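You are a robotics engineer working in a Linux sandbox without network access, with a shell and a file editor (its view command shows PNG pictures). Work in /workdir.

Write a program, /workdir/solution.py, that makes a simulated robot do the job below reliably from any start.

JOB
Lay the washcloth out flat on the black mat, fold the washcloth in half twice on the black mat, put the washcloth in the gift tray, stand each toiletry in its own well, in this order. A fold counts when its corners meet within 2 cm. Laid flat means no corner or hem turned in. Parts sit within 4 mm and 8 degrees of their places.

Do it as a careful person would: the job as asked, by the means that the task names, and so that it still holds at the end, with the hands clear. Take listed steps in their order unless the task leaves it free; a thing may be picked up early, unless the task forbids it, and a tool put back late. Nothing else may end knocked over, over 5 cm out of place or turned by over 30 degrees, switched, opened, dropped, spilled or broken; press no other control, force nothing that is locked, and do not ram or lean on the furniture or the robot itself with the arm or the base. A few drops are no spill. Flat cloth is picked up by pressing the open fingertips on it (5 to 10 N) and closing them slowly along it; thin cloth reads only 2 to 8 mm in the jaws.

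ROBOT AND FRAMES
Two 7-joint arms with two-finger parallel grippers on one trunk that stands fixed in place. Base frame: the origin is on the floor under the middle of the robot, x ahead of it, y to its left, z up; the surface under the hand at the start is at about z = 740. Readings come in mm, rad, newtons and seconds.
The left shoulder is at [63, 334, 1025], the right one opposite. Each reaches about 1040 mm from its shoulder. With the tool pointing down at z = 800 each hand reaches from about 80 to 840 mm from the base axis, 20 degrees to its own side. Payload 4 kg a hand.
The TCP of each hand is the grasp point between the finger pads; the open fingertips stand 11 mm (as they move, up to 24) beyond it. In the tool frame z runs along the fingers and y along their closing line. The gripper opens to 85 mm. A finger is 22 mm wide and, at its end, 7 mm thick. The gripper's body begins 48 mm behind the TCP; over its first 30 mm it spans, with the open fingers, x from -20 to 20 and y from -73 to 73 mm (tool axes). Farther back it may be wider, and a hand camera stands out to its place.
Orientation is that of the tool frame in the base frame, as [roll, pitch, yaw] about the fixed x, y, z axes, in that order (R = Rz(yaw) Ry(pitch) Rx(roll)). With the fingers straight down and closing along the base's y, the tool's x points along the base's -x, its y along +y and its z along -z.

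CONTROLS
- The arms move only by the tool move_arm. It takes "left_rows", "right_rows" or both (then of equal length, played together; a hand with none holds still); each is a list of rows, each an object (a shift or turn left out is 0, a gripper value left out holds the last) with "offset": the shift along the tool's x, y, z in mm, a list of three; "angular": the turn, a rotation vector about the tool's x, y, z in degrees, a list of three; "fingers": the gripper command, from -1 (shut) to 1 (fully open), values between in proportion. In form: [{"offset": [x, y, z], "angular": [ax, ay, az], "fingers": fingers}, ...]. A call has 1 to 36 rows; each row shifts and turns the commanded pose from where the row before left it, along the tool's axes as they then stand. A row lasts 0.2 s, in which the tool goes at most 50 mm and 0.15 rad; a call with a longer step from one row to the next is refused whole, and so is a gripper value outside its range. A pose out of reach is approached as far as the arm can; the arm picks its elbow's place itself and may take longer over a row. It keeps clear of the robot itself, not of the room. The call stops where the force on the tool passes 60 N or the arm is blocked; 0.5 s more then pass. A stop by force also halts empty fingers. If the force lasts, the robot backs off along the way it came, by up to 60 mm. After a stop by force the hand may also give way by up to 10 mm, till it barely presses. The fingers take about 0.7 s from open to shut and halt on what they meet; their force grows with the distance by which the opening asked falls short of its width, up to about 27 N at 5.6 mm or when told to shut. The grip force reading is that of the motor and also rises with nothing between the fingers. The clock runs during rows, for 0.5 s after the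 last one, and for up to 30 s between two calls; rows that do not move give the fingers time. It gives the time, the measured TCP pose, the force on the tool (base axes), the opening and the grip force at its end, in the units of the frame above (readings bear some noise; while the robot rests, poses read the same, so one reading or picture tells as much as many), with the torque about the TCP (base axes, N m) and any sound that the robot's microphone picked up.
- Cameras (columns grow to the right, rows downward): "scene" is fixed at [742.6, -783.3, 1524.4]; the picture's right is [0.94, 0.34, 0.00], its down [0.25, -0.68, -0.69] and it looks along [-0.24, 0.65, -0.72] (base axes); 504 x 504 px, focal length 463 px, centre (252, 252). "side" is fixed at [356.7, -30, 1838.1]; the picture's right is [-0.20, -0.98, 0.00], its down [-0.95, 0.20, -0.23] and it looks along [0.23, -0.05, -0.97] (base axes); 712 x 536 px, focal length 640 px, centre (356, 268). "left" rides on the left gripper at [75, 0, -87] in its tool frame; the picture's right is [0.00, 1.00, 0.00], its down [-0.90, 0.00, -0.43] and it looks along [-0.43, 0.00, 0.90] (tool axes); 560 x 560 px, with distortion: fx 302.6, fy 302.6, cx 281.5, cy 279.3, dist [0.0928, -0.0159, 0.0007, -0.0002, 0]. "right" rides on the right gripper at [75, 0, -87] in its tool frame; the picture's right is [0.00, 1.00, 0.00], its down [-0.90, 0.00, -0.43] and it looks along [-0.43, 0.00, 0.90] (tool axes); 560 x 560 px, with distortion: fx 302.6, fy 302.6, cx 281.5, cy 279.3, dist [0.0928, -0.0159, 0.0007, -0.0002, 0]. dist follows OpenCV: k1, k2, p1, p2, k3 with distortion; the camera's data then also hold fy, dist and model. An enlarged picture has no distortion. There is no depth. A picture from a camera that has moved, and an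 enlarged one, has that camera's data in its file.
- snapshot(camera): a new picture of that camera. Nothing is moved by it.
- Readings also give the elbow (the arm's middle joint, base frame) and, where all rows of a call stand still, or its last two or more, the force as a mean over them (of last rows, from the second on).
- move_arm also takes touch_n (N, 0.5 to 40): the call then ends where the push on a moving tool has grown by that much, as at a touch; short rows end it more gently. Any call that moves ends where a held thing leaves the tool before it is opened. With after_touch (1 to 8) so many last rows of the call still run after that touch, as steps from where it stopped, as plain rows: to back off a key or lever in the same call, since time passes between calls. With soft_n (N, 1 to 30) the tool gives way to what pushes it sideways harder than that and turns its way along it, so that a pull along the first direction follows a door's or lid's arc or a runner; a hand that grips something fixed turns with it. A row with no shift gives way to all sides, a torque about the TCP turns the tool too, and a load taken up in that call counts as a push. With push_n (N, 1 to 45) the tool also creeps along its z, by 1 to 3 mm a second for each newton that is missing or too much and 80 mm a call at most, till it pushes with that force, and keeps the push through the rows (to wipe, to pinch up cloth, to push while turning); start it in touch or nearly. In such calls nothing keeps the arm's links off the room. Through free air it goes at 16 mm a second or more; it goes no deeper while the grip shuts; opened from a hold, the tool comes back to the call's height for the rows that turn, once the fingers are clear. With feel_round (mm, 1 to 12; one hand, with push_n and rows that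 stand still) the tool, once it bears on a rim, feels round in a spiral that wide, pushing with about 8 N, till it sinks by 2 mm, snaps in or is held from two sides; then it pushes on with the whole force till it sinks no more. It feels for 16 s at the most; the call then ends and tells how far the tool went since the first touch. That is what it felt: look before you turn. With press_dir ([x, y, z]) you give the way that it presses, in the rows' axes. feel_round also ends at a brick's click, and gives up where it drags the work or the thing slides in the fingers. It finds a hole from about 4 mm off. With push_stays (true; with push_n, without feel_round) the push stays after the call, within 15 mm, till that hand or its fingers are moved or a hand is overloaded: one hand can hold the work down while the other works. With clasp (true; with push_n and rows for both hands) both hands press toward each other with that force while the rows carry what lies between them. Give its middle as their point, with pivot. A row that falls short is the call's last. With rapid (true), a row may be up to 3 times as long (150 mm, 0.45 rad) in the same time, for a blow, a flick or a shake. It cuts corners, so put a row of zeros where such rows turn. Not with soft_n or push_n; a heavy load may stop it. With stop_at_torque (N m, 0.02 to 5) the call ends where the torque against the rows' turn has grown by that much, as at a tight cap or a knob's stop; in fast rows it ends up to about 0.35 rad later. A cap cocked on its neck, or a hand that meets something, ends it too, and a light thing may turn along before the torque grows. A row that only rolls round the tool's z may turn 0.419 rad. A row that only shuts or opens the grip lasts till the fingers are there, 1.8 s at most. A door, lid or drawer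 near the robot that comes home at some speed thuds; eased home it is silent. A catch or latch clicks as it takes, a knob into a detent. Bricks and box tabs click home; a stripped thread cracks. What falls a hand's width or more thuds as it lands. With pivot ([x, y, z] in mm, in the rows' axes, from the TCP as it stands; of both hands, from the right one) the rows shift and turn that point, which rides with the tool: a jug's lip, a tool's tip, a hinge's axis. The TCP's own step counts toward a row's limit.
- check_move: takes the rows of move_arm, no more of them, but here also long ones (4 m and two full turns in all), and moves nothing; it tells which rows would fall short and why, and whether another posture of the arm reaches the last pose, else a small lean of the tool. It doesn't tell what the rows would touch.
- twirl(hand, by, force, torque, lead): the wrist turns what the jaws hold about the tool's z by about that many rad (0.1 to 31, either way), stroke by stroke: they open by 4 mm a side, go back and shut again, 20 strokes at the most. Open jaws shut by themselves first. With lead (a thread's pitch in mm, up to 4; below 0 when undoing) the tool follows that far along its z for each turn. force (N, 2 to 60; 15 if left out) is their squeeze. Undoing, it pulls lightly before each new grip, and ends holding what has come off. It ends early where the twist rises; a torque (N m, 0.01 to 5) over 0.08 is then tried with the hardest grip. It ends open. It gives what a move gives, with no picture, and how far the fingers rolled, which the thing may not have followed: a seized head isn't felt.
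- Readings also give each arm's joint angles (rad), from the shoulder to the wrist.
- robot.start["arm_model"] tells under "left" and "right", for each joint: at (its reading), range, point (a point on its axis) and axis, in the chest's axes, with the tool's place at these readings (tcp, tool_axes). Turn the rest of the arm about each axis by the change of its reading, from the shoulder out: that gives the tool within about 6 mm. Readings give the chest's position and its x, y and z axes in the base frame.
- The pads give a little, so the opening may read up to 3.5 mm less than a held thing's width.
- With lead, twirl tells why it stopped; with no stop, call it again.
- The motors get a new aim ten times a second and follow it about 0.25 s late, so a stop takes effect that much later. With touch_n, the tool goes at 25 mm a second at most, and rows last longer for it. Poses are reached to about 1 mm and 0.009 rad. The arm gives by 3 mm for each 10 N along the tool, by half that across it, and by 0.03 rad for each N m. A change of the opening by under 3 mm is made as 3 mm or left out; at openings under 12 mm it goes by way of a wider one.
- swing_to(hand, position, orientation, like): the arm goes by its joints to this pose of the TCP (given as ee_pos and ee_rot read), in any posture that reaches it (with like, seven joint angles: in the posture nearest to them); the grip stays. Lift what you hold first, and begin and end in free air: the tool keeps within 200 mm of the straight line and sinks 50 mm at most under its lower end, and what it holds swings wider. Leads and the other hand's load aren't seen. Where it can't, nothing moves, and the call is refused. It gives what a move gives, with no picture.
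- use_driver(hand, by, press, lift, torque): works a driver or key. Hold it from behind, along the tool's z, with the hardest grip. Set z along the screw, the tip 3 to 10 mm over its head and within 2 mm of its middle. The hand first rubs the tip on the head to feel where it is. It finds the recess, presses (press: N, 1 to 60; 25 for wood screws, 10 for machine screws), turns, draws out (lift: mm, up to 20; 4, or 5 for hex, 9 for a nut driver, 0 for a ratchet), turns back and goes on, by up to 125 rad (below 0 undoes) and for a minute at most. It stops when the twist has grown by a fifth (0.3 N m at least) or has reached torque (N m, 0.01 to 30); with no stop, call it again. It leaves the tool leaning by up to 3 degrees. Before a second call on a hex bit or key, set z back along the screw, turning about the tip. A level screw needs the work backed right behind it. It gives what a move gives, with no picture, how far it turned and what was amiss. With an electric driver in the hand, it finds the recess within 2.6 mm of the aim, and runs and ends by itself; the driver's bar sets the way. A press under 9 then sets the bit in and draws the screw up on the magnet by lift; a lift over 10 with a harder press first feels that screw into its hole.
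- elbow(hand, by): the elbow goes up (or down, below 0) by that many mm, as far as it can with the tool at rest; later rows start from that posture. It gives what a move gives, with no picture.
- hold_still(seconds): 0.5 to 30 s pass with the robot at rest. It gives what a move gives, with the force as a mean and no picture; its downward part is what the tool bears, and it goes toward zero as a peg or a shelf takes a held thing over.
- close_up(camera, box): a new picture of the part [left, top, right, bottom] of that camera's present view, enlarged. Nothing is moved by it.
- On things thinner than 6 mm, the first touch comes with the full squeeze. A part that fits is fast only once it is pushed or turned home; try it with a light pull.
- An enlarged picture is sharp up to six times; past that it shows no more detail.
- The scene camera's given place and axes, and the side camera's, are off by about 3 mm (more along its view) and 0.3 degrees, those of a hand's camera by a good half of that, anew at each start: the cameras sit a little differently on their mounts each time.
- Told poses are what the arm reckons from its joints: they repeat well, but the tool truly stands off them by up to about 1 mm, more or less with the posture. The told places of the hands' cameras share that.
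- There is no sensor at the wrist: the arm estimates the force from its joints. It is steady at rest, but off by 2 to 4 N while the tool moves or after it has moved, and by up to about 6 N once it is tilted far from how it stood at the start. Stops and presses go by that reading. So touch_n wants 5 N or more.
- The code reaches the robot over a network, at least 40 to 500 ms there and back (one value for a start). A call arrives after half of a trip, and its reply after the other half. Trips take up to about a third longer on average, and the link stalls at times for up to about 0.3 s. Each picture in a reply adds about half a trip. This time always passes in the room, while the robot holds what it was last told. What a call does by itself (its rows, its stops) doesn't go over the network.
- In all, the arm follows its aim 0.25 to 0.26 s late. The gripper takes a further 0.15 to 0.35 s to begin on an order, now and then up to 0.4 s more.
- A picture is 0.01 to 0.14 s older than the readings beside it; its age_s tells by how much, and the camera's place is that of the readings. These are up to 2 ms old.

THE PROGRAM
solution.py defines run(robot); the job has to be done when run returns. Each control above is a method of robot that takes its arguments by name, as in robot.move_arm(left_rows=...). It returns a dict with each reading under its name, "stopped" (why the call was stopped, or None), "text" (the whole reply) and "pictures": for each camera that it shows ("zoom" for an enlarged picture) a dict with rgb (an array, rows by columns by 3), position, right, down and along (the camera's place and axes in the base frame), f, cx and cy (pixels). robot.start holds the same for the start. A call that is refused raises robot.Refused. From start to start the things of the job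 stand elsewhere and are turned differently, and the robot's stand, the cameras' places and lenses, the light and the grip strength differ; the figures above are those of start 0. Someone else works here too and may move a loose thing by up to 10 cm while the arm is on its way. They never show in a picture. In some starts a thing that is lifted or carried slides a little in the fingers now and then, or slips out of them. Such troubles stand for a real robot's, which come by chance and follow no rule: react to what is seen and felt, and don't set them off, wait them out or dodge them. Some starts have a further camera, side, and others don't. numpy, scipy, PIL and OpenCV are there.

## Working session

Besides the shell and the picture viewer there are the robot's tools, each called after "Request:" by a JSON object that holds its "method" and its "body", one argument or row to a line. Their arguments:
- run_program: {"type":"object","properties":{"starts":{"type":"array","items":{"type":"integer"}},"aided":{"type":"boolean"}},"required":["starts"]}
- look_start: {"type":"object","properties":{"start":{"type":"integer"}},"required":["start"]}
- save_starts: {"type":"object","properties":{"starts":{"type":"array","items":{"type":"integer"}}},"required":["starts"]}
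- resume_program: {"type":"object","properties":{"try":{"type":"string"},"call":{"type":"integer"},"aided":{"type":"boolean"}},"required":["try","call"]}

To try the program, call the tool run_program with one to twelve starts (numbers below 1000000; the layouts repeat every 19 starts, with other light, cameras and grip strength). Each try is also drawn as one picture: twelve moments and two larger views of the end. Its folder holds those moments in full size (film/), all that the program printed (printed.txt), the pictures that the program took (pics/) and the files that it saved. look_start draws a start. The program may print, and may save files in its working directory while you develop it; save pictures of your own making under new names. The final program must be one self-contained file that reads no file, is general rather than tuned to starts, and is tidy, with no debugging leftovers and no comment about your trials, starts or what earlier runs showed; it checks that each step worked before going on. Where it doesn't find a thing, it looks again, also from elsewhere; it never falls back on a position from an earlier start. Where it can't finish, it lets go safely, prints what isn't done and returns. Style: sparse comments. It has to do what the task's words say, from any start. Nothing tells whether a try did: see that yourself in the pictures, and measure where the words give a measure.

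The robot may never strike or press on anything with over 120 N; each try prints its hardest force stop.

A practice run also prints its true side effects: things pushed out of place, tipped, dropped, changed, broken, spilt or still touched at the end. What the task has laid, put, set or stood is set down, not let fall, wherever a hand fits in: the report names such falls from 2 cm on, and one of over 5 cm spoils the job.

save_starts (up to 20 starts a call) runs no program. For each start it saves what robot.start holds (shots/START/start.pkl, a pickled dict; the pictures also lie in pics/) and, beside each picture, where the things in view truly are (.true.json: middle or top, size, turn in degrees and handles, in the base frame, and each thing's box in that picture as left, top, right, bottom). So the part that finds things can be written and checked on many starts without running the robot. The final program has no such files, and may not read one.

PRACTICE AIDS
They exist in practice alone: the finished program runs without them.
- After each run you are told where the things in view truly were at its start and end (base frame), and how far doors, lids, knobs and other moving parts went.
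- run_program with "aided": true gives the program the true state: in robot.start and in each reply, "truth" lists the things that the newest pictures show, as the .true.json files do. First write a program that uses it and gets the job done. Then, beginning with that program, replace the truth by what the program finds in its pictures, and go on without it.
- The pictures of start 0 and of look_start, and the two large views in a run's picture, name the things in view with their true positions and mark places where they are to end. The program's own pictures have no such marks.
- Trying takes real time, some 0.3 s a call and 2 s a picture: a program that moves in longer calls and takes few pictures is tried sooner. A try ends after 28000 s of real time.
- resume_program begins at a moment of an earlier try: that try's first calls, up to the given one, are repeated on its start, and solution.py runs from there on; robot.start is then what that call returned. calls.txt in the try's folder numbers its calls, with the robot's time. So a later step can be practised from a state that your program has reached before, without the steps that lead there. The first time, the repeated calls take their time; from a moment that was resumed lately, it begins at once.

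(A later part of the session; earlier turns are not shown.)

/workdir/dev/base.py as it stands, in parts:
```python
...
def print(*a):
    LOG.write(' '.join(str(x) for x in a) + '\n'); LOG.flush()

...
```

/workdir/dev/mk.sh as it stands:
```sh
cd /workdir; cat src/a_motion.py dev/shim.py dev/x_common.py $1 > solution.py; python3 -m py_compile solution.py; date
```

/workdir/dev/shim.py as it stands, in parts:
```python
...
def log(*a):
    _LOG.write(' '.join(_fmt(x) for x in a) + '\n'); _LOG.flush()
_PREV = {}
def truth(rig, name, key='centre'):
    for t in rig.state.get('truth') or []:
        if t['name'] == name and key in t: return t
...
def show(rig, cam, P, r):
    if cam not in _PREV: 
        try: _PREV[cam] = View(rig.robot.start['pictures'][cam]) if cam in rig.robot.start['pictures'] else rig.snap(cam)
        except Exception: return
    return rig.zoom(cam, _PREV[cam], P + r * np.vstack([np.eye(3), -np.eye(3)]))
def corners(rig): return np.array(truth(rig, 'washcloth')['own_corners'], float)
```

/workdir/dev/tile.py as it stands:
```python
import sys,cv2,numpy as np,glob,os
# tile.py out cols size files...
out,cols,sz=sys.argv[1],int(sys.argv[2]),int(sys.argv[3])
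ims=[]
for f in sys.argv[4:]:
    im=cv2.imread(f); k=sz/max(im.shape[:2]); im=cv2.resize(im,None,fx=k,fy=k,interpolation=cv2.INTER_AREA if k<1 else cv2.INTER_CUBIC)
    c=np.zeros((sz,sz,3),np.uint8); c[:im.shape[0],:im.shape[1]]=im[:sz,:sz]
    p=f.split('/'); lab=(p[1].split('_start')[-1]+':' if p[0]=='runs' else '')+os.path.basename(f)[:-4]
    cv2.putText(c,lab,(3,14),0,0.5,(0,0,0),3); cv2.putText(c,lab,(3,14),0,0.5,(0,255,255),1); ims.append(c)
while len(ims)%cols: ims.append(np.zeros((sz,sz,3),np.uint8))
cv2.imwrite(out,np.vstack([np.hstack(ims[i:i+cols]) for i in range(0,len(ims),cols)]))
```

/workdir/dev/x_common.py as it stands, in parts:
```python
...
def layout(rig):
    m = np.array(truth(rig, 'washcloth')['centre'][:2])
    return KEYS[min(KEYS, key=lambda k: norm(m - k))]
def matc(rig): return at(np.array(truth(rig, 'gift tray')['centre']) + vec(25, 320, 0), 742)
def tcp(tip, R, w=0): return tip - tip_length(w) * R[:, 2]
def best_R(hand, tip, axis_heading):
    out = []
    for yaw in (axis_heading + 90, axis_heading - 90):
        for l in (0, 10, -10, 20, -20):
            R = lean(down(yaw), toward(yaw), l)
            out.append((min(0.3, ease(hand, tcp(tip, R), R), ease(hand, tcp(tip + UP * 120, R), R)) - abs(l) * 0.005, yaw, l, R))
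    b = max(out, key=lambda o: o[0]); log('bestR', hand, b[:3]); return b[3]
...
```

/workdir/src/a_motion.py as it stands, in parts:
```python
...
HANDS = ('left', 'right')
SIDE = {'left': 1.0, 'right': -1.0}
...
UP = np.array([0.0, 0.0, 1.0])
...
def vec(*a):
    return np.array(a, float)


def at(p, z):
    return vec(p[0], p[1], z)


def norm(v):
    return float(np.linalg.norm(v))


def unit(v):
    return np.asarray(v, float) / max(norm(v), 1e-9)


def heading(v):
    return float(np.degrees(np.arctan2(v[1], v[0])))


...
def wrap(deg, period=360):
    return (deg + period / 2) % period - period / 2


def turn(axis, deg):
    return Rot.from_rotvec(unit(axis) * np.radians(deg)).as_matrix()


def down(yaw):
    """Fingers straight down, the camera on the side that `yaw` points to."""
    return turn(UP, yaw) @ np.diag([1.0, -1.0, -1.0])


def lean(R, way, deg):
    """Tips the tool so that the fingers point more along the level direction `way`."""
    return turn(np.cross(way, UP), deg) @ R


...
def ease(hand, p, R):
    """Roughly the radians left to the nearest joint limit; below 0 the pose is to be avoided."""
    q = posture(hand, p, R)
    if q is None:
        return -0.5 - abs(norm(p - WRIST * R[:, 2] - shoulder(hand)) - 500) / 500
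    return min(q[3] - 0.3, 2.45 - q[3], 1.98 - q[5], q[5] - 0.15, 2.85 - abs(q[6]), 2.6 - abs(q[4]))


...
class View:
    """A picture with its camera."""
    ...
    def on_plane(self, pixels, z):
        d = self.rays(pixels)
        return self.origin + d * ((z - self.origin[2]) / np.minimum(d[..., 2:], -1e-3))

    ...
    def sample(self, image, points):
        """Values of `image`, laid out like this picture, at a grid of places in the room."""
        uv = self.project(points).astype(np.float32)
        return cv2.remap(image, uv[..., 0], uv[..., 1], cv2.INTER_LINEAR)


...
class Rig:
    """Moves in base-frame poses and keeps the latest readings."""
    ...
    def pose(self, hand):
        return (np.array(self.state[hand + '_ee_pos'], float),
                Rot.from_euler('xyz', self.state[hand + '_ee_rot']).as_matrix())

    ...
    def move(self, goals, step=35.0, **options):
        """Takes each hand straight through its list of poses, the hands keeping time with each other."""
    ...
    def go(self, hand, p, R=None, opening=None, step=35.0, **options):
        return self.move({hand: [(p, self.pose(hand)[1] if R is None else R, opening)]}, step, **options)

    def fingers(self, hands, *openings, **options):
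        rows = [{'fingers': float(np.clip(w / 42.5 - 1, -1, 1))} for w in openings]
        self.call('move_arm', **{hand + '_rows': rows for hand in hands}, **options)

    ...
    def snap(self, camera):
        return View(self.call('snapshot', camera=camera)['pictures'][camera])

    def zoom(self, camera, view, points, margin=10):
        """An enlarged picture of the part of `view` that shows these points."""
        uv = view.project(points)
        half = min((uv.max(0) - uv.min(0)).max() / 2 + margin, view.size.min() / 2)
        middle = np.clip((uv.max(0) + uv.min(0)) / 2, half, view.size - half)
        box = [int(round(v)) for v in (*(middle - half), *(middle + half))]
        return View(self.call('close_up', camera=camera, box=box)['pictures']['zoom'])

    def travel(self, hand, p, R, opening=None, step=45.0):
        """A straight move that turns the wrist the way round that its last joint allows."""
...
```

View /workdir/dev/v.png

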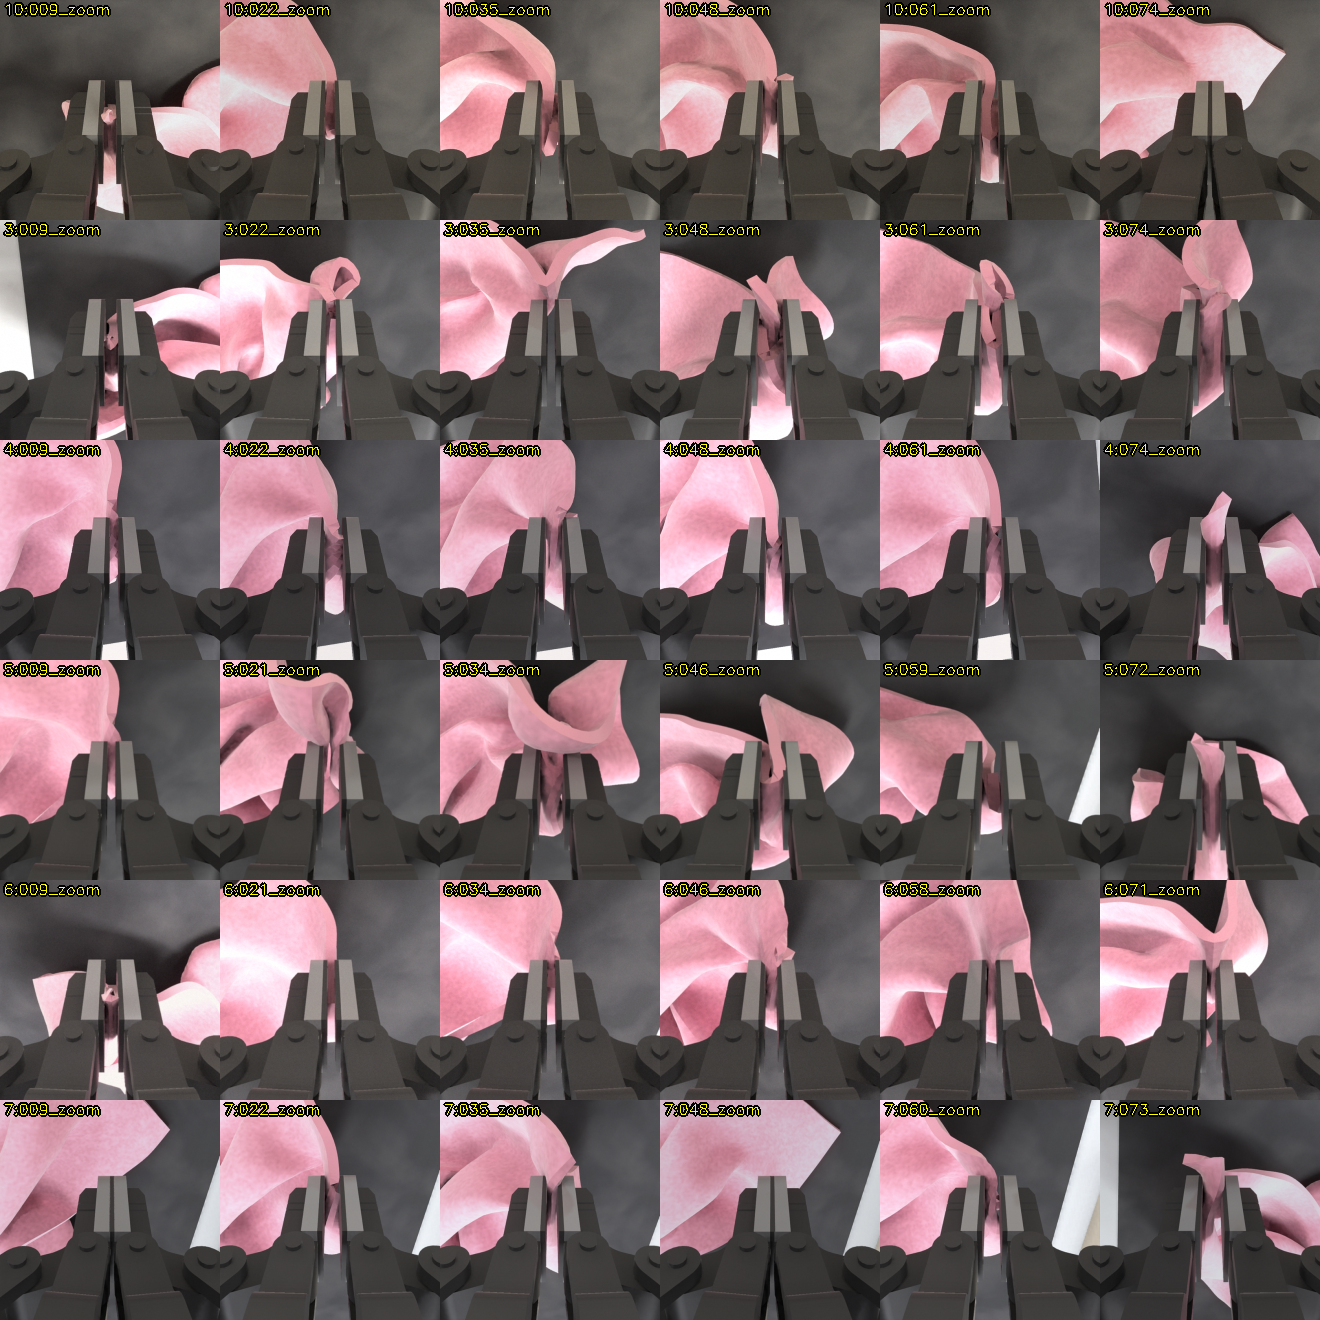

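```bash
cd /workdir
cat > dev/t_col.py <<'E'
import sys,pickle,json,glob
exec(open('src/a_motion.py').read())
np.set_printoptions(precision=2,suppress=True,linewidth=200)
for s in range(20):
    st=pickle.load(open(f'shots/{s}/start.pkl','rb'))
    T={t['name']:t for f in glob.glob(f'shots/{s}/pics/*.true.json') for t in json.load(open(f))['things'] if 'centre' in t}
    tr=np.array(T['gift tray']['centre']);M=at(tr+vec(25,320,0),742)
    def col(v,P,r=6):
        g=np.linspace(-r,r,9);G=P+np.stack([*np.meshgrid(g,g),np.zeros((9,9))],-1)
        c=np.median(v.sample(v.rgb,G).reshape(-1,3),0)+.01; return '%3d %5.2f %5.2f'%(c[1],np.log(c[0]/c[1]),np.log(c[2]/c[1]))
    v=View(st['pictures']['left']); C=np.array(T['washcloth']['own_corners']);m=np.array(T['washcloth']['centre'])
    print('%2d'%s,'table',col(v,M+vec(192,-120,0),4),'| mat',col(v,M+vec(-20,-175,0)),'| cloth',col(v,C[2]+unit(m-C[2])*25),'| tray',col(v,at(tr+vec(60,80,0),776),3))
E
python3 dev/t_col.py
```

```text
 0 table 163 -0.06  0.04 | mat  56 -0.04  0.09 | cloth 139  0.32  0.15 | tray  36 -0.03  0.05
 1 table 168 -0.02  0.01 | mat  64 -0.02  0.02 | cloth 146  0.37  0.12 | tray 255  0.00 -0.06
 2 table 179  0.02 -0.06 | mat  66  0.03 -0.06 | cloth 177  0.35  0.04 | tray 255  0.00 -0.10
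 3 table 157  0.00  0.00 | mat  55  0.02  0.04 | cloth 133  0.39  0.11 | tray 228  0.05 -0.08
 4 table 192 -0.01  0.03 | mat  68  0.01  0.04 | cloth 173  0.34  0.13 | tray 246  0.03 -0.03
 5 table 150 -0.01  0.00 | mat  55  0.00  0.02 | cloth 125  0.39  0.11 | tray 227  0.04 -0.09
 6 table 159  0.01  0.01 | mat  63  0.03  0.03 | cloth 147  0.40  0.12 | tray 255  0.00 -0.04
 7 table 143 -0.01  0.03 | mat  53  0.00  0.04 | cloth 124  0.38  0.13 | tray 211  0.01 -0.05
 8 table 141  0.01 -0.02 | mat  65  0.02 -0.03 | cloth 162  0.38  0.09 | tray 247  0.03 -0.10
 9 table 149 -0.03  0.04 | mat  53 -0.02  0.07 | cloth 146  0.37  0.15 | tray 218  0.03 -0.06
10 table 138  0.02 -0.06 | mat  61  0.03 -0.05 | cloth 167  0.36  0.05 | tray 239  0.04 -0.12
11 table 164  0.05 -0.03 | mat  56  0.09  0.00 | cloth 146  0.42  0.07 | tray 240  0.06 -0.11
12 table 154  0.01 -0.05 | mat  56  0.00 -0.04 | cloth 138  0.41  0.07 | tray 245  0.04 -0.14
13 table 211 -0.01  0.00 | mat  73  0.00  0.01 | cloth 173  0.34  0.10 | tray  51  0.08  0.00
14 table 179 -0.02  0.00 | mat  61  0.00  0.02 | cloth 141  0.29  0.08 | tray  37  0.08 -0.03
15 table 180  0.00  0.03 | mat  67  0.00  0.04 | cloth 162  0.37  0.13 | tray 254  0.00 -0.04
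16 table 140 -0.03  0.01 | mat  51 -0.02  0.04 | cloth 139  0.35  0.12 | tray 216  0.02 -0.08
17 table 113  0.03  0.00 | mat  50  0.06  0.02 | cloth 138  0.41  0.10 | tray 204  0.08 -0.10
18 table 167  0.01 -0.03 | mat  52  0.02  0.00 | cloth 156  0.38  0.08 | tray 233  0.04 -0.10
19 table 162  0.02 -0.01 | mat  53  0.04  0.02 | cloth 146  0.39  0.10 | tray 213  0.05 -0.08
```

```bash
cd /workdir; cat > src/b_clothvis.py <<'E'


# ---------------------------------------------------------------- seeing the cloth

def chroma(rgb):
    """Log ratios of red and of blue to green."""
    c = np.log(rgb.astype(np.float32) + 4)
    return c[..., 0] - c[..., 1], c[..., 2] - c[..., 1]


def largest(mask):
    labels, n = ndimage.label(mask)
    return labels == 1 + np.argmax(np.bincount(labels.ravel())[1:]) if n else mask


def border(mask):
    found = cv2.findContours(mask.astype(np.uint8), cv2.RETR_EXTERNAL, cv2.CHAIN_APPROX_NONE)[0]
    return max(found, key=cv2.contourArea)[:, 0].astype(float)


def area(outline):
    return cv2.contourArea(outline[:, :2].astype(np.float32), oriented=True)


def pink_mask(view):
    rgb = cv2.GaussianBlur(view.rgb.astype(np.float32), (0, 0), 0.8)
    red, blue = chroma(rgb)
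    excess = rgb[..., 0] - rgb[..., 1]
    core = largest(ndimage.binary_opening((red > 0.2) & (blue > -0.03) & (blue < 0.75 * red) & (excess > 20)))
    if core.sum() < 150:
        return None
    level = np.median(excess[core])
    pale = (rgb[..., 0] > 235) & (excess > 12) & (blue > 0)
    mask = ((excess > 0.42 * level) & (red > 0.15) | pale) & (blue > -0.06)
    return ndimage.binary_fill_holes(ndimage.binary_propagation(core & mask, mask=mask))


def cloth_outline(view, z):
    """The cloth's outline on the plane at height z: anticlockwise, a point for each millimetre."""
    mask = pink_mask(view)
    if mask is None:
        return None
    line = view.on_plane(ndimage.gaussian_filter1d(border(mask), 1.0, axis=0, mode='wrap'), z)
    line = line if area(line) > 0 else line[::-1]
    line = np.vstack([line, line[:1]])
    run = np.r_[0, np.cumsum(np.linalg.norm(np.diff(line, axis=0), axis=1))]
    if not 200 < run[-1] < 4000:
        return None
    return np.column_stack([np.interp(np.arange(int(run[-1])), run, line[:, k]) for k in range(3)])


def middle(outline):
    m = cv2.moments(outline[:, :2].astype(np.float32))
    return vec(m['m10'] / m['m00'], m['m01'] / m['m00'], outline[0, 2])


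class Corner:
    """A sharp, roughly square tip of an outline."""

    def __init__(self, outline, index):
        self.index = index
        sides, anchors, self.lengths = [], [], []
        for way in (1, -1):
            run = outline[(index + way * np.arange(260)) % len(outline)]
            anchor = run[4:17].mean(0)
            side = unit(run[11:17].mean(0) - run[4:10].mean(0))
            chords = run[8:] - run[:-8]
            bent = chords[4:] @ side < 0.8 * np.linalg.norm(chords[4:], axis=1)
            self.lengths.append(8 + (np.argmax(bent) if bent.any() else len(bent)))
            sides.append(side)
            anchors.append(anchor)
        self.sides = sides
        self.angle = np.degrees(np.arccos(np.clip(sides[0] @ sides[1], -1, 1)))
        self.inward = unit(sides[0] + sides[1])
        along = np.linalg.lstsq(np.column_stack([sides[0], -sides[1]]), anchors[1] - anchors[0], rcond=None)[0]
        self.point = anchors[0] + along[0] * sides[0]
        half = np.radians(self.angle / 2)
        self.radius = norm(self.point - outline[index]) * np.sin(half) / max(1 - np.sin(half), 0.05)


def sharp_corners(outline):
    ahead, behind = np.roll(outline, -7, 0) - outline, outline - np.roll(outline, 7, 0)
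    bend = np.degrees(np.arctan2(np.cross(behind, ahead)[:, 2], (ahead * behind).sum(1)))
    peaks = np.flatnonzero((bend > 45) & (bend == ndimage.maximum_filter1d(bend, 21, mode='wrap')))
    found = [Corner(outline, i) for i in peaks]
    return [c for c in found if 55 < c.angle < 112 and c.radius < 6.5]


def meet(origins, directions):
    """The point nearest to several rays, and by how much they miss it."""
    across = [np.eye(3) - np.outer(d, d) for d in map(unit, directions)]
    point = np.linalg.solve(sum(across), sum(A @ o for A, o in zip(across, origins)))
    return point, max(norm(A @ (point - o)) for A, o in zip(across, origins))


def lying_corners(views, z):
    """Corners seen from two places, with their true heights, the most open first."""
    outlines = [cloth_outline(view, z) for view in views]
    if any(outline is None for outline in outlines):
        return []
    first, second = map(sharp_corners, outlines)
    found = []
    for a in first:
        for b in second:
            if norm(a.point - b.point) < 12 and a.inward @ b.inward > 0.9:
                origins = [view.origin for view in views]
                point, miss = meet(origins, [a.point - origins[0], b.point - origins[1]])
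                if miss < 2.5:
                    best = max(a, b, key=lambda c: min(c.lengths))
                    best.height = point[2] - z
                    best.point = at(point, z)
                    best.score = (min(70, *best.lengths) + 0.1 * min(100, max(best.lengths))
                                  - 4 * max(0, abs(best.height) - 4) - 1.5 * max(0, abs(a.angle + b.angle - 180) / 2 - 8)
                                  - 6 * max(0, (a.radius + b.radius) / 2 - 3.5))
                    found.append(best)
    return sorted(found, key=lambda c: -c.score)
E
sed -i 's#src/a_motion.py#src/a_motion.py src/b_clothvis.py#' dev/mk.sh
cat >> dev/x_common.py <<'E'
CAM = vec(75, 0, -87)
def cam_pose(h, eye, target, yaws):
    out = []
    for yaw in yaws:
        R0 = down(yaw)
        for aim in (12, 4, 20):
            ray = R0 @ vec(-np.sin(np.radians(aim)), 0, np.cos(np.radians(aim))); want = unit(target - eye)
            ax = np.cross(ray, want); R = turn(ax, np.degrees(np.arcsin(norm(ax)))) @ R0
            p = eye - R @ CAM
            out.append((min(0.25, ease(h, p, R)) - abs(aim - 12) * 0.01 - 0.001 * abs(yaw - yaws[0]), p, R))
    return max(out, key=lambda o: o[0])[1:]
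def square(P, r): return P + r * np.array([[1, 1, 0], [1, -1, 0], [-1, 1, 0], [-1, -1, 0]])
def look(rig, h, target, off, H=380, r=170, yaws=(100, 80, 60, 30, 0)):
    p, R = cam_pose(h, target + off + UP * H, target, yaws)
    rig.travel(h, p, R, 85)
    v = View(rig.robot.start['pictures'][h]) if h in rig.robot.start['pictures'] else _PREV.get('v' + h) or rig.snap(h); _PREV['v' + h] = v
    p, R = rig.pose(h); v.origin = p + R @ CAM; v.axes = np.array([[0, 1, 0], [-.9028, 0, -.43], [-.43, 0, .9028]]) @ R.T
    return rig.zoom(h, v, square(target, r), 0)
def stereo(rig, target, tag, oy=0):
    vs = [look(rig, 'left', target, vec(dx, oy, 0), 340, 150) for dx in (-110, 20)]
    cs = lying_corners(vs, 745.5); C = corners(rig)
    for c in cs:
        k = np.argmin(np.linalg.norm((C - c.point)[:, :2], axis=1))
        log('CORNER', tag, k, 'err', norm((C[k] - c.point)[:2]), 'score', c.score, 'h', c.height, 'ang', c.angle, 'rad', c.radius, 'len', *c.lengths)
    return cs
def pinch(rig, G, w=55, f=7):
    for h, (tip, R) in G.items():
        rig.travel(h, tcp(tip + UP * 110, R), R, w)
    rig.move({h: [(tcp(tip + UP * 10, R, w), R, w)] for h, (tip, R) in G.items()}, 25)
    rig.fingers(G, *[w] * 4, push_n=f)
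    rig.fingers(G, *np.arange(w - 8, 16, -8), 0, push_n=f)
E
cat > dev/e5.py <<'E'
def run(robot):
    rig = Rig(robot); L = layout(rig); M = matc(rig); C = corners(rig)
    m = at(truth(rig, 'washcloth')['centre'], 745)
    A = stereo(rig, m, 'first')[0]
    rig.travel('left', vec(400, M[1] + 200, 1020), down(100))
    tip = at(A.point + A.inward * 22, 744)
    R = best_R('right', tip, heading(A.inward)); pinch(rig, {'right': (tip, R)})
    out = -A.inward if L % 2 == 0 else turn(UP, 30) @ -A.inward
    rig.go('right', tcp(tip + UP * 60, R), R, step=20)
    for dist in (110, 170):
        hold = tip + out * dist + UP * 70
        rig.go('right', tcp(hold, R), R, step=20)
        cs = stereo(rig, at(hold - out * 210, 745), dist, 50)
        cs = [c for c in cs if 170 < norm(c.point - hold) < 250 and c.score > 35]
        if cs: break
    else: return
    B = cs[0]; tipB = at(B.point + B.inward * 22, 744)
    RB = best_R('left', tipB, heading(B.inward)); pinch(rig, {'left': (tipB, RB)})
    rig.go('left', tcp(tipB + UP * 70, RB), RB, step=20)
    tips = {'left': tipB + UP * 70, 'right': hold}; Rs = {'left': RB, 'right': R}; inw = {'left': B.inward, 'right': A.inward}
    span0 = norm(tips['left'] - tips['right']); h0 = heading(tips['left'] - tips['right'])
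    log('span', span0, h0, 'inward rel', [wrap(heading(inw[h]) - h0) for h in HANDS])
    c = M + vec(-35, -35, 0)
    def both(x, z, span, fwd):
        G = {}
        for h in HANDS:
            Q = down(heading(Rs[h][:, 0]) + 90 - h0)
            Q = lean(lean(Q, vec(0, -SIDE[h], 0), 20), vec(1, 0, 0), fwd)
            G[h] = (tcp(c + vec(x, SIDE[h] * span / 2, z), Q), Q)
        log('ease', [ease(h, *G[h]) for h in HANDS])
        return G
    def mv(*Gs, step=25): return rig.move({h: [G[h] for G in Gs] for h in HANDS}, step)
    mv(both(0, 280, 185, 30)); show(rig, 'scene', c + UP * 150, 220)
    mv(both(150, 260, 185, 30), both(150, 205, 185, 30), both(-90, 15, 185, 30), both(-100, 10, 185, 30))
    rig.fingers(HANDS, 40)
    mv(both(-130, 100, 200, 30))
    rig.travel('right', vec(400, -300, 950), down(heading(rig.pose('right')[1][:, 0])))
    look(rig, 'left', c, vec(-30, 0, 0))
E
sh dev/mk.sh dev/e5.py
```

```text
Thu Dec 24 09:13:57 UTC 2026
```

Request:
{"method": "run_program", "body": {
  "starts": [4,10,0,5,7,15],
  "aided": true
}}

```text
start 4: the program ran to its end; ended at 80 s after 29 calls; force stops 0; side effects: none; picture: runs/007_start4/film.png
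truly, at the start (base frame, mm): washcloth middle [543.0, 120.0, 767.0], its own corners [[548.0, 188.0, 748.0], [500.0, 108.0, 745.0], [576.0, -11.0, 745.0], [590.0, 196.0, 746.0]], 29% lying open; black mat top [601.0, 130.0, 742.0], turned -90.0 degrees; gift tray top [536.0, -190.0, 746.0], turned -90.0 degrees; toner bottle middle [692.0, -367.0, 785.0], turned 46.0 degrees; cream jar middle [582.0, -338.0, 760.0], turned 86.0 degrees; soap carton middle [812.0, -321.0, 765.0], turned 13.0 degrees; serum bottle middle [587.0, -419.0, 778.0], turned 28.0 degrees; balm stick middle [502.0, -416.0, 771.0], turned 26.0 degrees; purple colour pan middle [546.0, -520.0, 744.0], turned -103.0 degrees; pink colour pan middle [466.0, -520.0, 744.0], turned -96.0 degrees; gift tray middle [576.0, -190.0, 758.0], turned -90.0 degrees; blue colour pan middle [526.0, -585.0, 744.0], turned -103.0 degrees; gold grid middle [696.0, -505.0, 744.0], turned -87.0 degrees; brown colour pan middle [466.0, -585.0, 744.0], turned -93.0 degrees; cream colour pan middle [586.0, -585.0, 744.0], turned -81.0 degrees; palette lid middle [731.0, -720.0, 839.0], turned to 112.0 degrees (shut 0.0, open 112.0)
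truly, at the end (base frame, mm): washcloth middle [568.0, 104.0, 748.0], its own corners [[679.0, 256.0, 745.0], [699.0, -20.0, 745.0], [438.0, -12.0, 764.0], [415.0, 197.0, 743.0]], 86% lying open; black mat top [601.0, 130.0, 742.0], turned -90.0 degrees; gift tray top [536.0, -190.0, 746.0], turned -90.0 degrees; toner bottle middle [692.0, -367.0, 785.0], turned 46.0 degrees; cream jar middle [582.0, -338.0, 760.0], turned 86.0 degrees; soap carton middle [812.0, -321.0, 765.0], turned 13.0 degrees; serum bottle middle [587.0, -419.0, 778.0], turned 28.0 degrees; balm stick middle [502.0, -416.0, 771.0], turned 26.0 degrees; gift tray middle [576.0, -190.0, 758.0], turned -90.0 degrees; pink colour pan middle [466.0, -520.0, 744.0], turned -96.0 degrees; purple colour pan middle [546.0, -520.0, 744.0], turned -103.0 degrees; brown colour pan middle [466.0, -585.0, 744.0], turned -93.0 degrees; blue colour pan middle [526.0, -585.0, 744.0], turned -103.0 degrees; cream colour pan middle [586.0, -585.0, 744.0], turned -81.0 degrees; leaflet middle [918.0, -20.0, 873.0], turned -92.0 degrees; gold grid middle [696.0, -505.0, 744.0], turned -87.0 degrees
truly, parts that move: palette lid turns from 0 (shut) to 112 (open) degrees: 112 at the start, 112 to 112 on the way, 112 at the end

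start 10: the program ran to its end; ended at 71 s after 29 calls; force stops 0; side effects: none; picture: runs/007_start10/film.png
truly, at the start (base frame, mm): washcloth middle [477.0, 183.0, 764.0], its own corners [[496.0, 253.0, 747.0], [422.0, 189.0, 745.0], [458.0, 44.0, 745.0], [544.0, 243.0, 745.0]], 32% lying open; black mat top [451.0, 180.0, 742.0], turned -90.0 degrees; gift tray top [386.0, -140.0, 746.0], turned -90.0 degrees; toner bottle middle [619.0, -208.0, 785.0], turned -123.0 degrees; cream jar middle [518.0, -318.0, 760.0], turned -49.0 degrees; soap carton middle [367.0, -320.0, 765.0], turned -112.0 degrees; serum bottle middle [439.0, -338.0, 778.0], turned 18.0 degrees; balm stick middle [410.0, -405.0, 771.0], turned 147.0 degrees; leaflet middle [769.0, 58.0, 873.0], turned -102.0 degrees; gold grid middle [546.0, -455.0, 744.0], turned -87.0 degrees; purple colour pan middle [396.0, -470.0, 744.0], turned -103.0 degrees; gift tray middle [426.0, -140.0, 758.0], turned -90.0 degrees; cream colour pan middle [436.0, -535.0, 744.0], turned -81.0 degrees; pink colour pan middle [316.0, -470.0, 744.0], turned -96.0 degrees; blue colour pan middle [376.0, -535.0, 744.0], turned -103.0 degrees; palette lid middle [581.0, -670.0, 839.0], turned to 112.0 degrees (shut 0.0, open 112.0)
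truly, at the end (base frame, mm): washcloth middle [454.0, 153.0, 755.0], its own corners [[479.0, 264.0, 747.0], [375.0, 67.0, 745.0], [470.0, 19.0, 745.0], [487.0, 261.0, 745.0]], 46% lying open; black mat top [451.0, 180.0, 742.0], turned -90.0 degrees; gift tray top [386.0, -140.0, 746.0], turned -90.0 degrees; toner bottle middle [619.0, -208.0, 785.0], turned -123.0 degrees; cream jar middle [518.0, -318.0, 760.0], turned -49.0 degrees; soap carton middle [367.0, -320.0, 765.0], turned -112.0 degrees; serum bottle middle [439.0, -338.0, 778.0], turned 18.0 degrees; balm stick middle [410.0, -405.0, 771.0], turned 147.0 degrees; gift tray middle [426.0, -140.0, 758.0], turned -90.0 degrees; purple colour pan middle [396.0, -470.0, 744.0], turned -103.0 degrees; pink colour pan middle [316.0, -470.0, 744.0], turned -96.0 degrees; gold grid middle [546.0, -455.0, 744.0], turned -87.0 degrees; blue colour pan middle [376.0, -535.0, 744.0], turned -103.0 degrees; cream colour pan middle [436.0, -535.0, 744.0], turned -81.0 degrees; brown colour pan middle [316.0, -535.0, 744.0], turned -93.0 degrees; leaflet middle [769.0, 58.0, 873.0], turned -102.0 degrees
truly, parts that move: palette lid turns from 0 (shut) to 112 (open) degrees: 112 at the start, 112 to 112 on the way, 112 at the end

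start 0: the program ran to its end; ended at 87 s after 30 calls; force stops 0; side effects: none; picture: runs/007_start0/film.png
truly, at the start (base frame, mm): washcloth middle [533.0, 50.0, 768.0], its own corners [[538.0, 116.0, 749.0], [492.0, 31.0, 745.0], [572.0, -81.0, 745.0], [579.0, 120.0, 745.0]], 29% lying open; gift tray top [486.0, -240.0, 746.0], turned -90.0 degrees; toner bottle middle [477.0, -466.0, 785.0], turned 88.0 degrees; cream jar middle [679.0, -408.0, 760.0], turned 4.0 degrees; soap carton middle [774.0, -454.0, 765.0], turned -64.0 degrees; serum bottle middle [480.0, -380.0, 778.0], turned -102.0 degrees; balm stick middle [390.0, -376.0, 771.0], turned -16.0 degrees; purple colour pan middle [496.0, -570.0, 744.0], turned -103.0 degrees; pink colour pan middle [416.0, -570.0, 744.0], turned -96.0 degrees; gold grid middle [646.0, -555.0, 744.0], turned -87.0 degrees; gift tray middle [526.0, -240.0, 758.0], turned -90.0 degrees; blue colour pan middle [476.0, -635.0, 744.0], turned -103.0 degrees; cream colour pan middle [536.0, -635.0, 744.0], turned -81.0 degrees; brown colour pan middle [416.0, -635.0, 744.0], turned -93.0 degrees; palette lid middle [681.0, -770.0, 839.0], turned to 112.0 degrees (shut 0.0, open 112.0); palette case middle [573.0, -770.0, 754.0], turned -90.0 degrees
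truly, at the end (base frame, mm): washcloth middle [530.0, 53.0, 747.0], its own corners [[643.0, 203.0, 745.0], [661.0, -73.0, 745.0], [397.0, -62.0, 760.0], [376.0, 147.0, 745.0]], 88% lying open; black mat top [551.0, 80.0, 742.0], turned -90.0 degrees; gift tray top [486.0, -240.0, 746.0], turned -90.0 degrees; toner bottle middle [477.0, -466.0, 785.0], turned 88.0 degrees; cream jar middle [679.0, -408.0, 760.0], turned 4.0 degrees; soap carton middle [774.0, -454.0, 765.0], turned -64.0 degrees; serum bottle middle [480.0, -380.0, 778.0], turned -102.0 degrees; balm stick middle [390.0, -376.0, 771.0], turned -16.0 degrees; gift tray middle [526.0, -240.0, 758.0], turned -90.0 degrees; pink colour pan middle [416.0, -570.0, 744.0], turned -96.0 degrees; purple colour pan middle [496.0, -570.0, 744.0], turned -103.0 degrees; brown colour pan middle [416.0, -635.0, 744.0], turned -93.0 degrees; blue colour pan middle [476.0, -635.0, 744.0], turned -103.0 degrees; gold grid middle [646.0, -555.0, 744.0], turned -87.0 degrees; cream colour pan middle [536.0, -635.0, 744.0], turned -81.0 degrees
truly, parts that move: palette lid turns from 0 (shut) to 112 (open) degrees: 112 at the start, 112 to 112 on the way, 112 at the end

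start 5: the program ran to its end; ended at 75 s after 29 calls; force stops 0; side effects: none; picture: runs/007_start5/film.png
truly, at the start (base frame, mm): washcloth middle [518.0, 142.0, 765.0], its own corners [[486.0, 211.0, 746.0], [474.0, 114.0, 745.0], [591.0, 26.0, 745.0], [545.0, 230.0, 745.0]], 31% lying open; black mat top [501.0, 130.0, 742.0], turned -90.0 degrees; gift tray top [436.0, -190.0, 746.0], turned -90.0 degrees; toner bottle middle [685.0, -280.0, 785.0], turned -20.0 degrees; cream jar middle [513.0, -350.0, 760.0], turned -135.0 degrees; soap carton middle [614.0, -343.0, 765.0], turned -57.0 degrees; serum bottle middle [420.0, -334.0, 778.0], turned 65.0 degrees; balm stick middle [558.0, -408.0, 771.0], turned 38.0 degrees; purple colour pan middle [446.0, -520.0, 744.0], turned -103.0 degrees; gold grid middle [596.0, -505.0, 744.0], turned -87.0 degrees; gift tray middle [476.0, -190.0, 758.0], turned -90.0 degrees; pink colour pan middle [366.0, -520.0, 744.0], turned -96.0 degrees; cream colour pan middle [486.0, -585.0, 744.0], turned -81.0 degrees; blue colour pan middle [426.0, -585.0, 744.0], turned -103.0 degrees; brown colour pan middle [366.0, -585.0, 744.0], turned -93.0 degrees; leaflet middle [811.0, 56.0, 873.0], turned -88.0 degrees
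truly, at the end (base frame, mm): washcloth middle [524.0, 90.0, 749.0], its own corners [[532.0, 215.0, 745.0], [575.0, -54.0, 745.0], [375.0, 0.0, 754.0], [414.0, 213.0, 745.0]], 67% lying open; black mat top [501.0, 130.0, 742.0], turned -90.0 degrees; gift tray top [436.0, -190.0, 746.0], turned -90.0 degrees; toner bottle middle [685.0, -280.0, 785.0], turned -20.0 degrees; cream jar middle [513.0, -350.0, 760.0], turned -135.0 degrees; soap carton middle [614.0, -343.0, 765.0], turned -57.0 degrees; serum bottle middle [420.0, -334.0, 778.0], turned 65.0 degrees; balm stick middle [558.0, -408.0, 771.0], turned 38.0 degrees; gift tray middle [476.0, -190.0, 758.0], turned -90.0 degrees; pink colour pan middle [366.0, -520.0, 744.0], turned -96.0 degrees; purple colour pan middle [446.0, -520.0, 744.0], turned -103.0 degrees; gold grid middle [596.0, -505.0, 744.0], turned -87.0 degrees; blue colour pan middle [426.0, -585.0, 744.0], turned -103.0 degrees; brown colour pan middle [366.0, -585.0, 744.0], turned -93.0 degrees; cream colour pan middle [486.0, -585.0, 744.0], turned -81.0 degrees; leaflet middle [811.0, 56.0, 873.0], turned -88.0 degrees
truly, parts that move: palette lid turns from 0 (shut) to 112 (open) degrees: 112 at the start, 112 to 112 on the way, 112 at the end

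start 7: the program ran to its end; ended at 67 s after 28 calls; force stops 0; side effects: none; picture: runs/007_start7/film.png
truly, at the start (base frame, mm): washcloth middle [492.0, 203.0, 764.0], its own corners [[474.0, 266.0, 748.0], [444.0, 172.0, 745.0], [570.0, 77.0, 745.0], [499.0, 285.0, 745.0]], 32% lying open; black mat top [451.0, 230.0, 742.0], turned -90.0 degrees; gift tray top [386.0, -90.0, 746.0], turned -90.0 degrees; toner bottle middle [282.0, -262.0, 785.0], turned 91.0 degrees; cream jar middle [346.0, -250.0, 760.0], turned -7.0 degrees; soap carton middle [670.0, -317.0, 765.0], turned 141.0 degrees; serum bottle middle [448.0, -238.0, 778.0], turned 36.0 degrees; balm stick middle [492.0, -302.0, 771.0], turned -54.0 degrees; gold grid middle [546.0, -405.0, 744.0], turned -87.0 degrees; gift tray middle [426.0, -90.0, 758.0], turned -90.0 degrees; purple colour pan middle [396.0, -420.0, 744.0], turned -103.0 degrees; cream colour pan middle [436.0, -485.0, 744.0], turned -81.0 degrees; pink colour pan middle [316.0, -420.0, 744.0], turned -96.0 degrees; blue colour pan middle [376.0, -485.0, 744.0], turned -103.0 degrees; palette lid middle [581.0, -620.0, 839.0], turned to 112.0 degrees (shut 0.0, open 112.0); brown colour pan middle [316.0, -485.0, 744.0], turned -93.0 degrees
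truly, at the end (base frame, mm): washcloth middle [442.0, 220.0, 754.0], its own corners [[370.0, 373.0, 745.0], [516.0, 193.0, 746.0], [369.0, 76.0, 782.0], [537.0, 265.0, 756.0]], 43% lying open; black mat top [451.0, 230.0, 742.0], turned -90.0 degrees; gift tray top [386.0, -90.0, 746.0], turned -90.0 degrees; toner bottle middle [282.0, -262.0, 785.0], turned 91.0 degrees; cream jar middle [346.0, -250.0, 760.0], turned -7.0 degrees; soap carton middle [670.0, -317.0, 765.0], turned 141.0 degrees; serum bottle middle [448.0, -238.0, 778.0], turned 36.0 degrees; balm stick middle [492.0, -302.0, 771.0], turned -54.0 degrees; purple colour pan middle [396.0, -420.0, 744.0], turned -103.0 degrees; pink colour pan middle [316.0, -420.0, 744.0], turned -96.0 degrees; gold grid middle [546.0, -405.0, 744.0], turned -87.0 degrees; blue colour pan middle [376.0, -485.0, 744.0], turned -103.0 degrees; cream colour pan middle [436.0, -485.0, 744.0], turned -81.0 degrees; brown colour pan middle [316.0, -485.0, 744.0], turned -93.0 degrees; gift tray middle [426.0, -90.0, 758.0], turned -90.0 degrees; palette lid middle [581.0, -620.0, 839.0], turned to 112.0 degrees (shut 0.0, open 112.0)
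truly, parts that move: palette lid turns from 0 (shut) to 112 (open) degrees: 112 at the start, 112 to 112 on the way, 112 at the end

start 15: the program ran to its end; ended at 77 s after 28 calls; force stops 0; side effects: none; picture: runs/007_start15/film.png
truly, at the start (base frame, mm): washcloth middle [514.0, 306.0, 764.0], its own corners [[512.0, 381.0, 748.0], [460.0, 298.0, 745.0], [538.0, 168.0, 745.0], [569.0, 381.0, 747.0]], 32% lying open; black mat top [501.0, 280.0, 742.0], turned -90.0 degrees; gift tray top [436.0, -40.0, 746.0], turned -90.0 degrees; toner bottle middle [561.0, -239.0, 785.0], turned -69.0 degrees; cream jar middle [398.0, -201.0, 760.0], turned -83.0 degrees; soap carton middle [474.0, -202.0, 765.0], turned 62.0 degrees; serum bottle middle [790.0, -124.0, 778.0], turned 140.0 degrees; balm stick middle [367.0, -278.0, 771.0], turned -120.0 degrees; gift tray middle [476.0, -40.0, 758.0], turned -90.0 degrees; purple colour pan middle [446.0, -370.0, 744.0], turned -103.0 degrees; gold grid middle [596.0, -355.0, 744.0], turned -87.0 degrees; pink colour pan middle [366.0, -370.0, 744.0], turned -96.0 degrees; cream colour pan middle [486.0, -435.0, 744.0], turned -81.0 degrees; blue colour pan middle [426.0, -435.0, 744.0], turned -103.0 degrees; brown colour pan middle [366.0, -435.0, 744.0], turned -93.0 degrees; leaflet middle [837.0, 132.0, 873.0], turned -90.0 degrees
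truly, at the end (base frame, mm): washcloth middle [503.0, 257.0, 749.0], its own corners [[617.0, 408.0, 745.0], [595.0, 136.0, 745.0], [360.0, 142.0, 753.0], [356.0, 344.0, 745.0]], 81% lying open; black mat top [501.0, 280.0, 742.0], turned -90.0 degrees; gift tray top [436.0, -40.0, 746.0], turned -90.0 degrees; toner bottle middle [561.0, -239.0, 785.0], turned -69.0 degrees; cream jar middle [398.0, -201.0, 760.0], turned -83.0 degrees; soap carton middle [474.0, -202.0, 765.0], turned 62.0 degrees; serum bottle middle [790.0, -124.0, 778.0], turned 140.0 degrees; balm stick middle [367.0, -278.0, 771.0], turned -120.0 degrees; pink colour pan middle [366.0, -370.0, 744.0], turned -96.0 degrees; purple colour pan middle [446.0, -370.0, 744.0], turned -103.0 degrees; blue colour pan middle [426.0, -435.0, 744.0], turned -103.0 degrees; brown colour pan middle [366.0, -435.0, 744.0], turned -93.0 degrees; cream colour pan middle [486.0, -435.0, 744.0], turned -81.0 degrees; gold grid middle [596.0, -355.0, 744.0], turned -87.0 degrees; gift tray middle [476.0, -40.0, 758.0], turned -90.0 degrees; palette case middle [522.0, -570.0, 754.0], turned -90.0 degrees
truly, parts that move: palette lid turns from 0 (shut) to 112 (open) degrees: 112 at the start, 112 to 112 on the way, 112 at the end
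```

```bash
cd /workdir; for d in runs/007*; do echo $d; grep -h 'CORNER\|>>\|span' $d/log.txt; done;  python3 dev/tile.py dev/v.png 8 245 $(ls runs/007_*/pics/*.png | grep -v 000_ )
```

```text
runs/007_start0
CORNER first 2 err 1.38 score 75.31 h 0.50 ang 90.18 rad 4.44 len 93 88
CORNER first 1 err 44.20 score -17.37 h 13.40 ang 98.22 rad 4.43 len 17 47
CORNER 110 3 err 0.17 score 69.85 h 6.00 ang 101.56 rad 2.62 len 113 206
span 203.06 71.18 inward rel (138.61, 6.61)
   >> left hand out of reach, approached as far as the arm can: row 23 (row 23: joint 4 at its end (1 is at the shoulder); short by 17.0 mm and 0.0 rad)
   >> left hand out of reach, approached as far as the arm can: row 1 (row 1: joint 4 at its end (1 is at the shoulder); short by 13.0 mm and 0.0 rad)
runs/007_start10
CORNER first 1 err 53.91 score 35.20 h 2.71 ang 97.21 rad 4.51 len 30 52
CORNER 110 0 err 79.44 score 70.02 h 1.00 ang 98.89 rad 4.76 len 97 123
CORNER 110 3 err 2.87 score 57.02 h 1.80 ang 102.85 rad 2.57 len 178 53
span 156.70 75.74 inward rel (-128.19, -29.59)
   >> left hand out of reach, approached as far as the arm can: row 18 (row 18: joint 4 at its end (1 is at the shoulder); short by 22.0 mm and 0.0 rad)
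   >> left hand out of reach, approached as far as the arm can: row 1 (row 1: joint 4 at its end (1 is at the shoulder); short by 21.0 mm and 0.0 rad)
   >> left hand out of reach, approached as far as the arm can: row 34 (row 34: joint 5, 7 at its end (1 is at the shoulder); short by 4.0 mm and 0.122 rad)
runs/007_start15
CORNER first 2 err 0.74 score 69.61 h 4.16 ang 91.67 rad 4.71 len 93 97
CORNER first 3 err 1.27 score 41.13 h 7.65 ang 102.37 rad 1.97 len 50 168
CORNER first 1 err 52.06 score 6.16 h 11.09 ang 88.94 rad 4.00 len 29 55
CORNER 110 3 err 2.63 score 44.37 h 5.91 ang 95.28 rad 3.63 len 42 226
span 215.30 82.42 inward rel (135.98, -8.93)
   >> left hand out of reach, approached as far as the arm can: row 21 (row 21: joint 4 at its end (1 is at the shoulder); short by 3.0 mm and 0.0 rad)
   >> left hand out of reach, approached as far as the arm can: row 1 (row 1: joint 4 at its end (1 is at the shoulder); short by 22.0 mm and 0.0 rad)
runs/007_start4
CORNER first 2 err 2.22 score 79.60 h 1.55 ang 91.98 rad 2.97 len 96 89
CORNER first 1 err 51.34 score -17.09 h 12.01 ang 87.23 rad 3.58 len 16 54
CORNER 110 3 err 1.12 score 78.42 h 4.39 ang 91.96 rad 3.36 len 105 224
CORNER 110 1 err 71.34 score 0.98 h 7.76 ang 94.78 rad 4.74 len 48 22
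span 212.52 68.79 inward rel (141.50, 3.29)
runs/007_start5
CORNER first 2 err 2.78 score 76.08 h 3.29 ang 89.68 rad 3.42 len 87 92
CORNER first 1 err 52.40 score 8.35 h 11.04 ang 89.68 rad 3.53 len 31 55
CORNER 110 3 err 1.04 score 61.45 h 4.17 ang 98.15 rad 3.50 len 54 256
CORNER 110 1 err 1.39 score 30.00 h 0.40 ang 94.91 rad 3.64 len 244 20
span 216.71 100.56 inward rel (134.03, -9.23)
   >> left hand out of reach, approached as far as the arm can: row 20 (row 20: joint 4 at its end (1 is at the shoulder); short by 15.0 mm and 0.0 rad)
   >> left hand out of reach, approached as far as the arm can: row 1 (row 1: joint 4 at its end (1 is at the shoulder); short by 21.0 mm and 0.0 rad)
runs/007_start7
CORNER first 2 err 0.51 score 79.60 h 2.67 ang 93.88 rad 3.58 len 96 94
CORNER first 1 err 51.58 score -0.56 h 11.21 ang 96.06 rad 5.36 len 27 56
CORNER 110 0 err 2.47 score 80.00 h -0.11 ang 81.28 rad 2.71 len 82 115
CORNER 110 3 err 1.93 score 38.67 h 2.64 ang 96.97 rad 3.60 len 31 213
CORNER 110 1 err 1.35 score 31.89 h 1.04 ang 97.67 rad 4.67 len 252 24
CORNER 110 3 err 43.38 score 7.89 h 7.32 ang 99.78 rad 5.69 len 114 26
span 205.23 99.44 inward rel (134.46, -2.25)
   >> left hand out of reach, approached as far as the arm can: row 18 (row 18: joint 4 at its end (1 is at the shoulder); short by 9.0 mm and 0.0 rad)
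   >> left hand out of reach, approached as far as the arm can: row 1 (row 1: joint 4 at its end (1 is at the shoulder); short by 22.0 mm and 0.0 rad)
```

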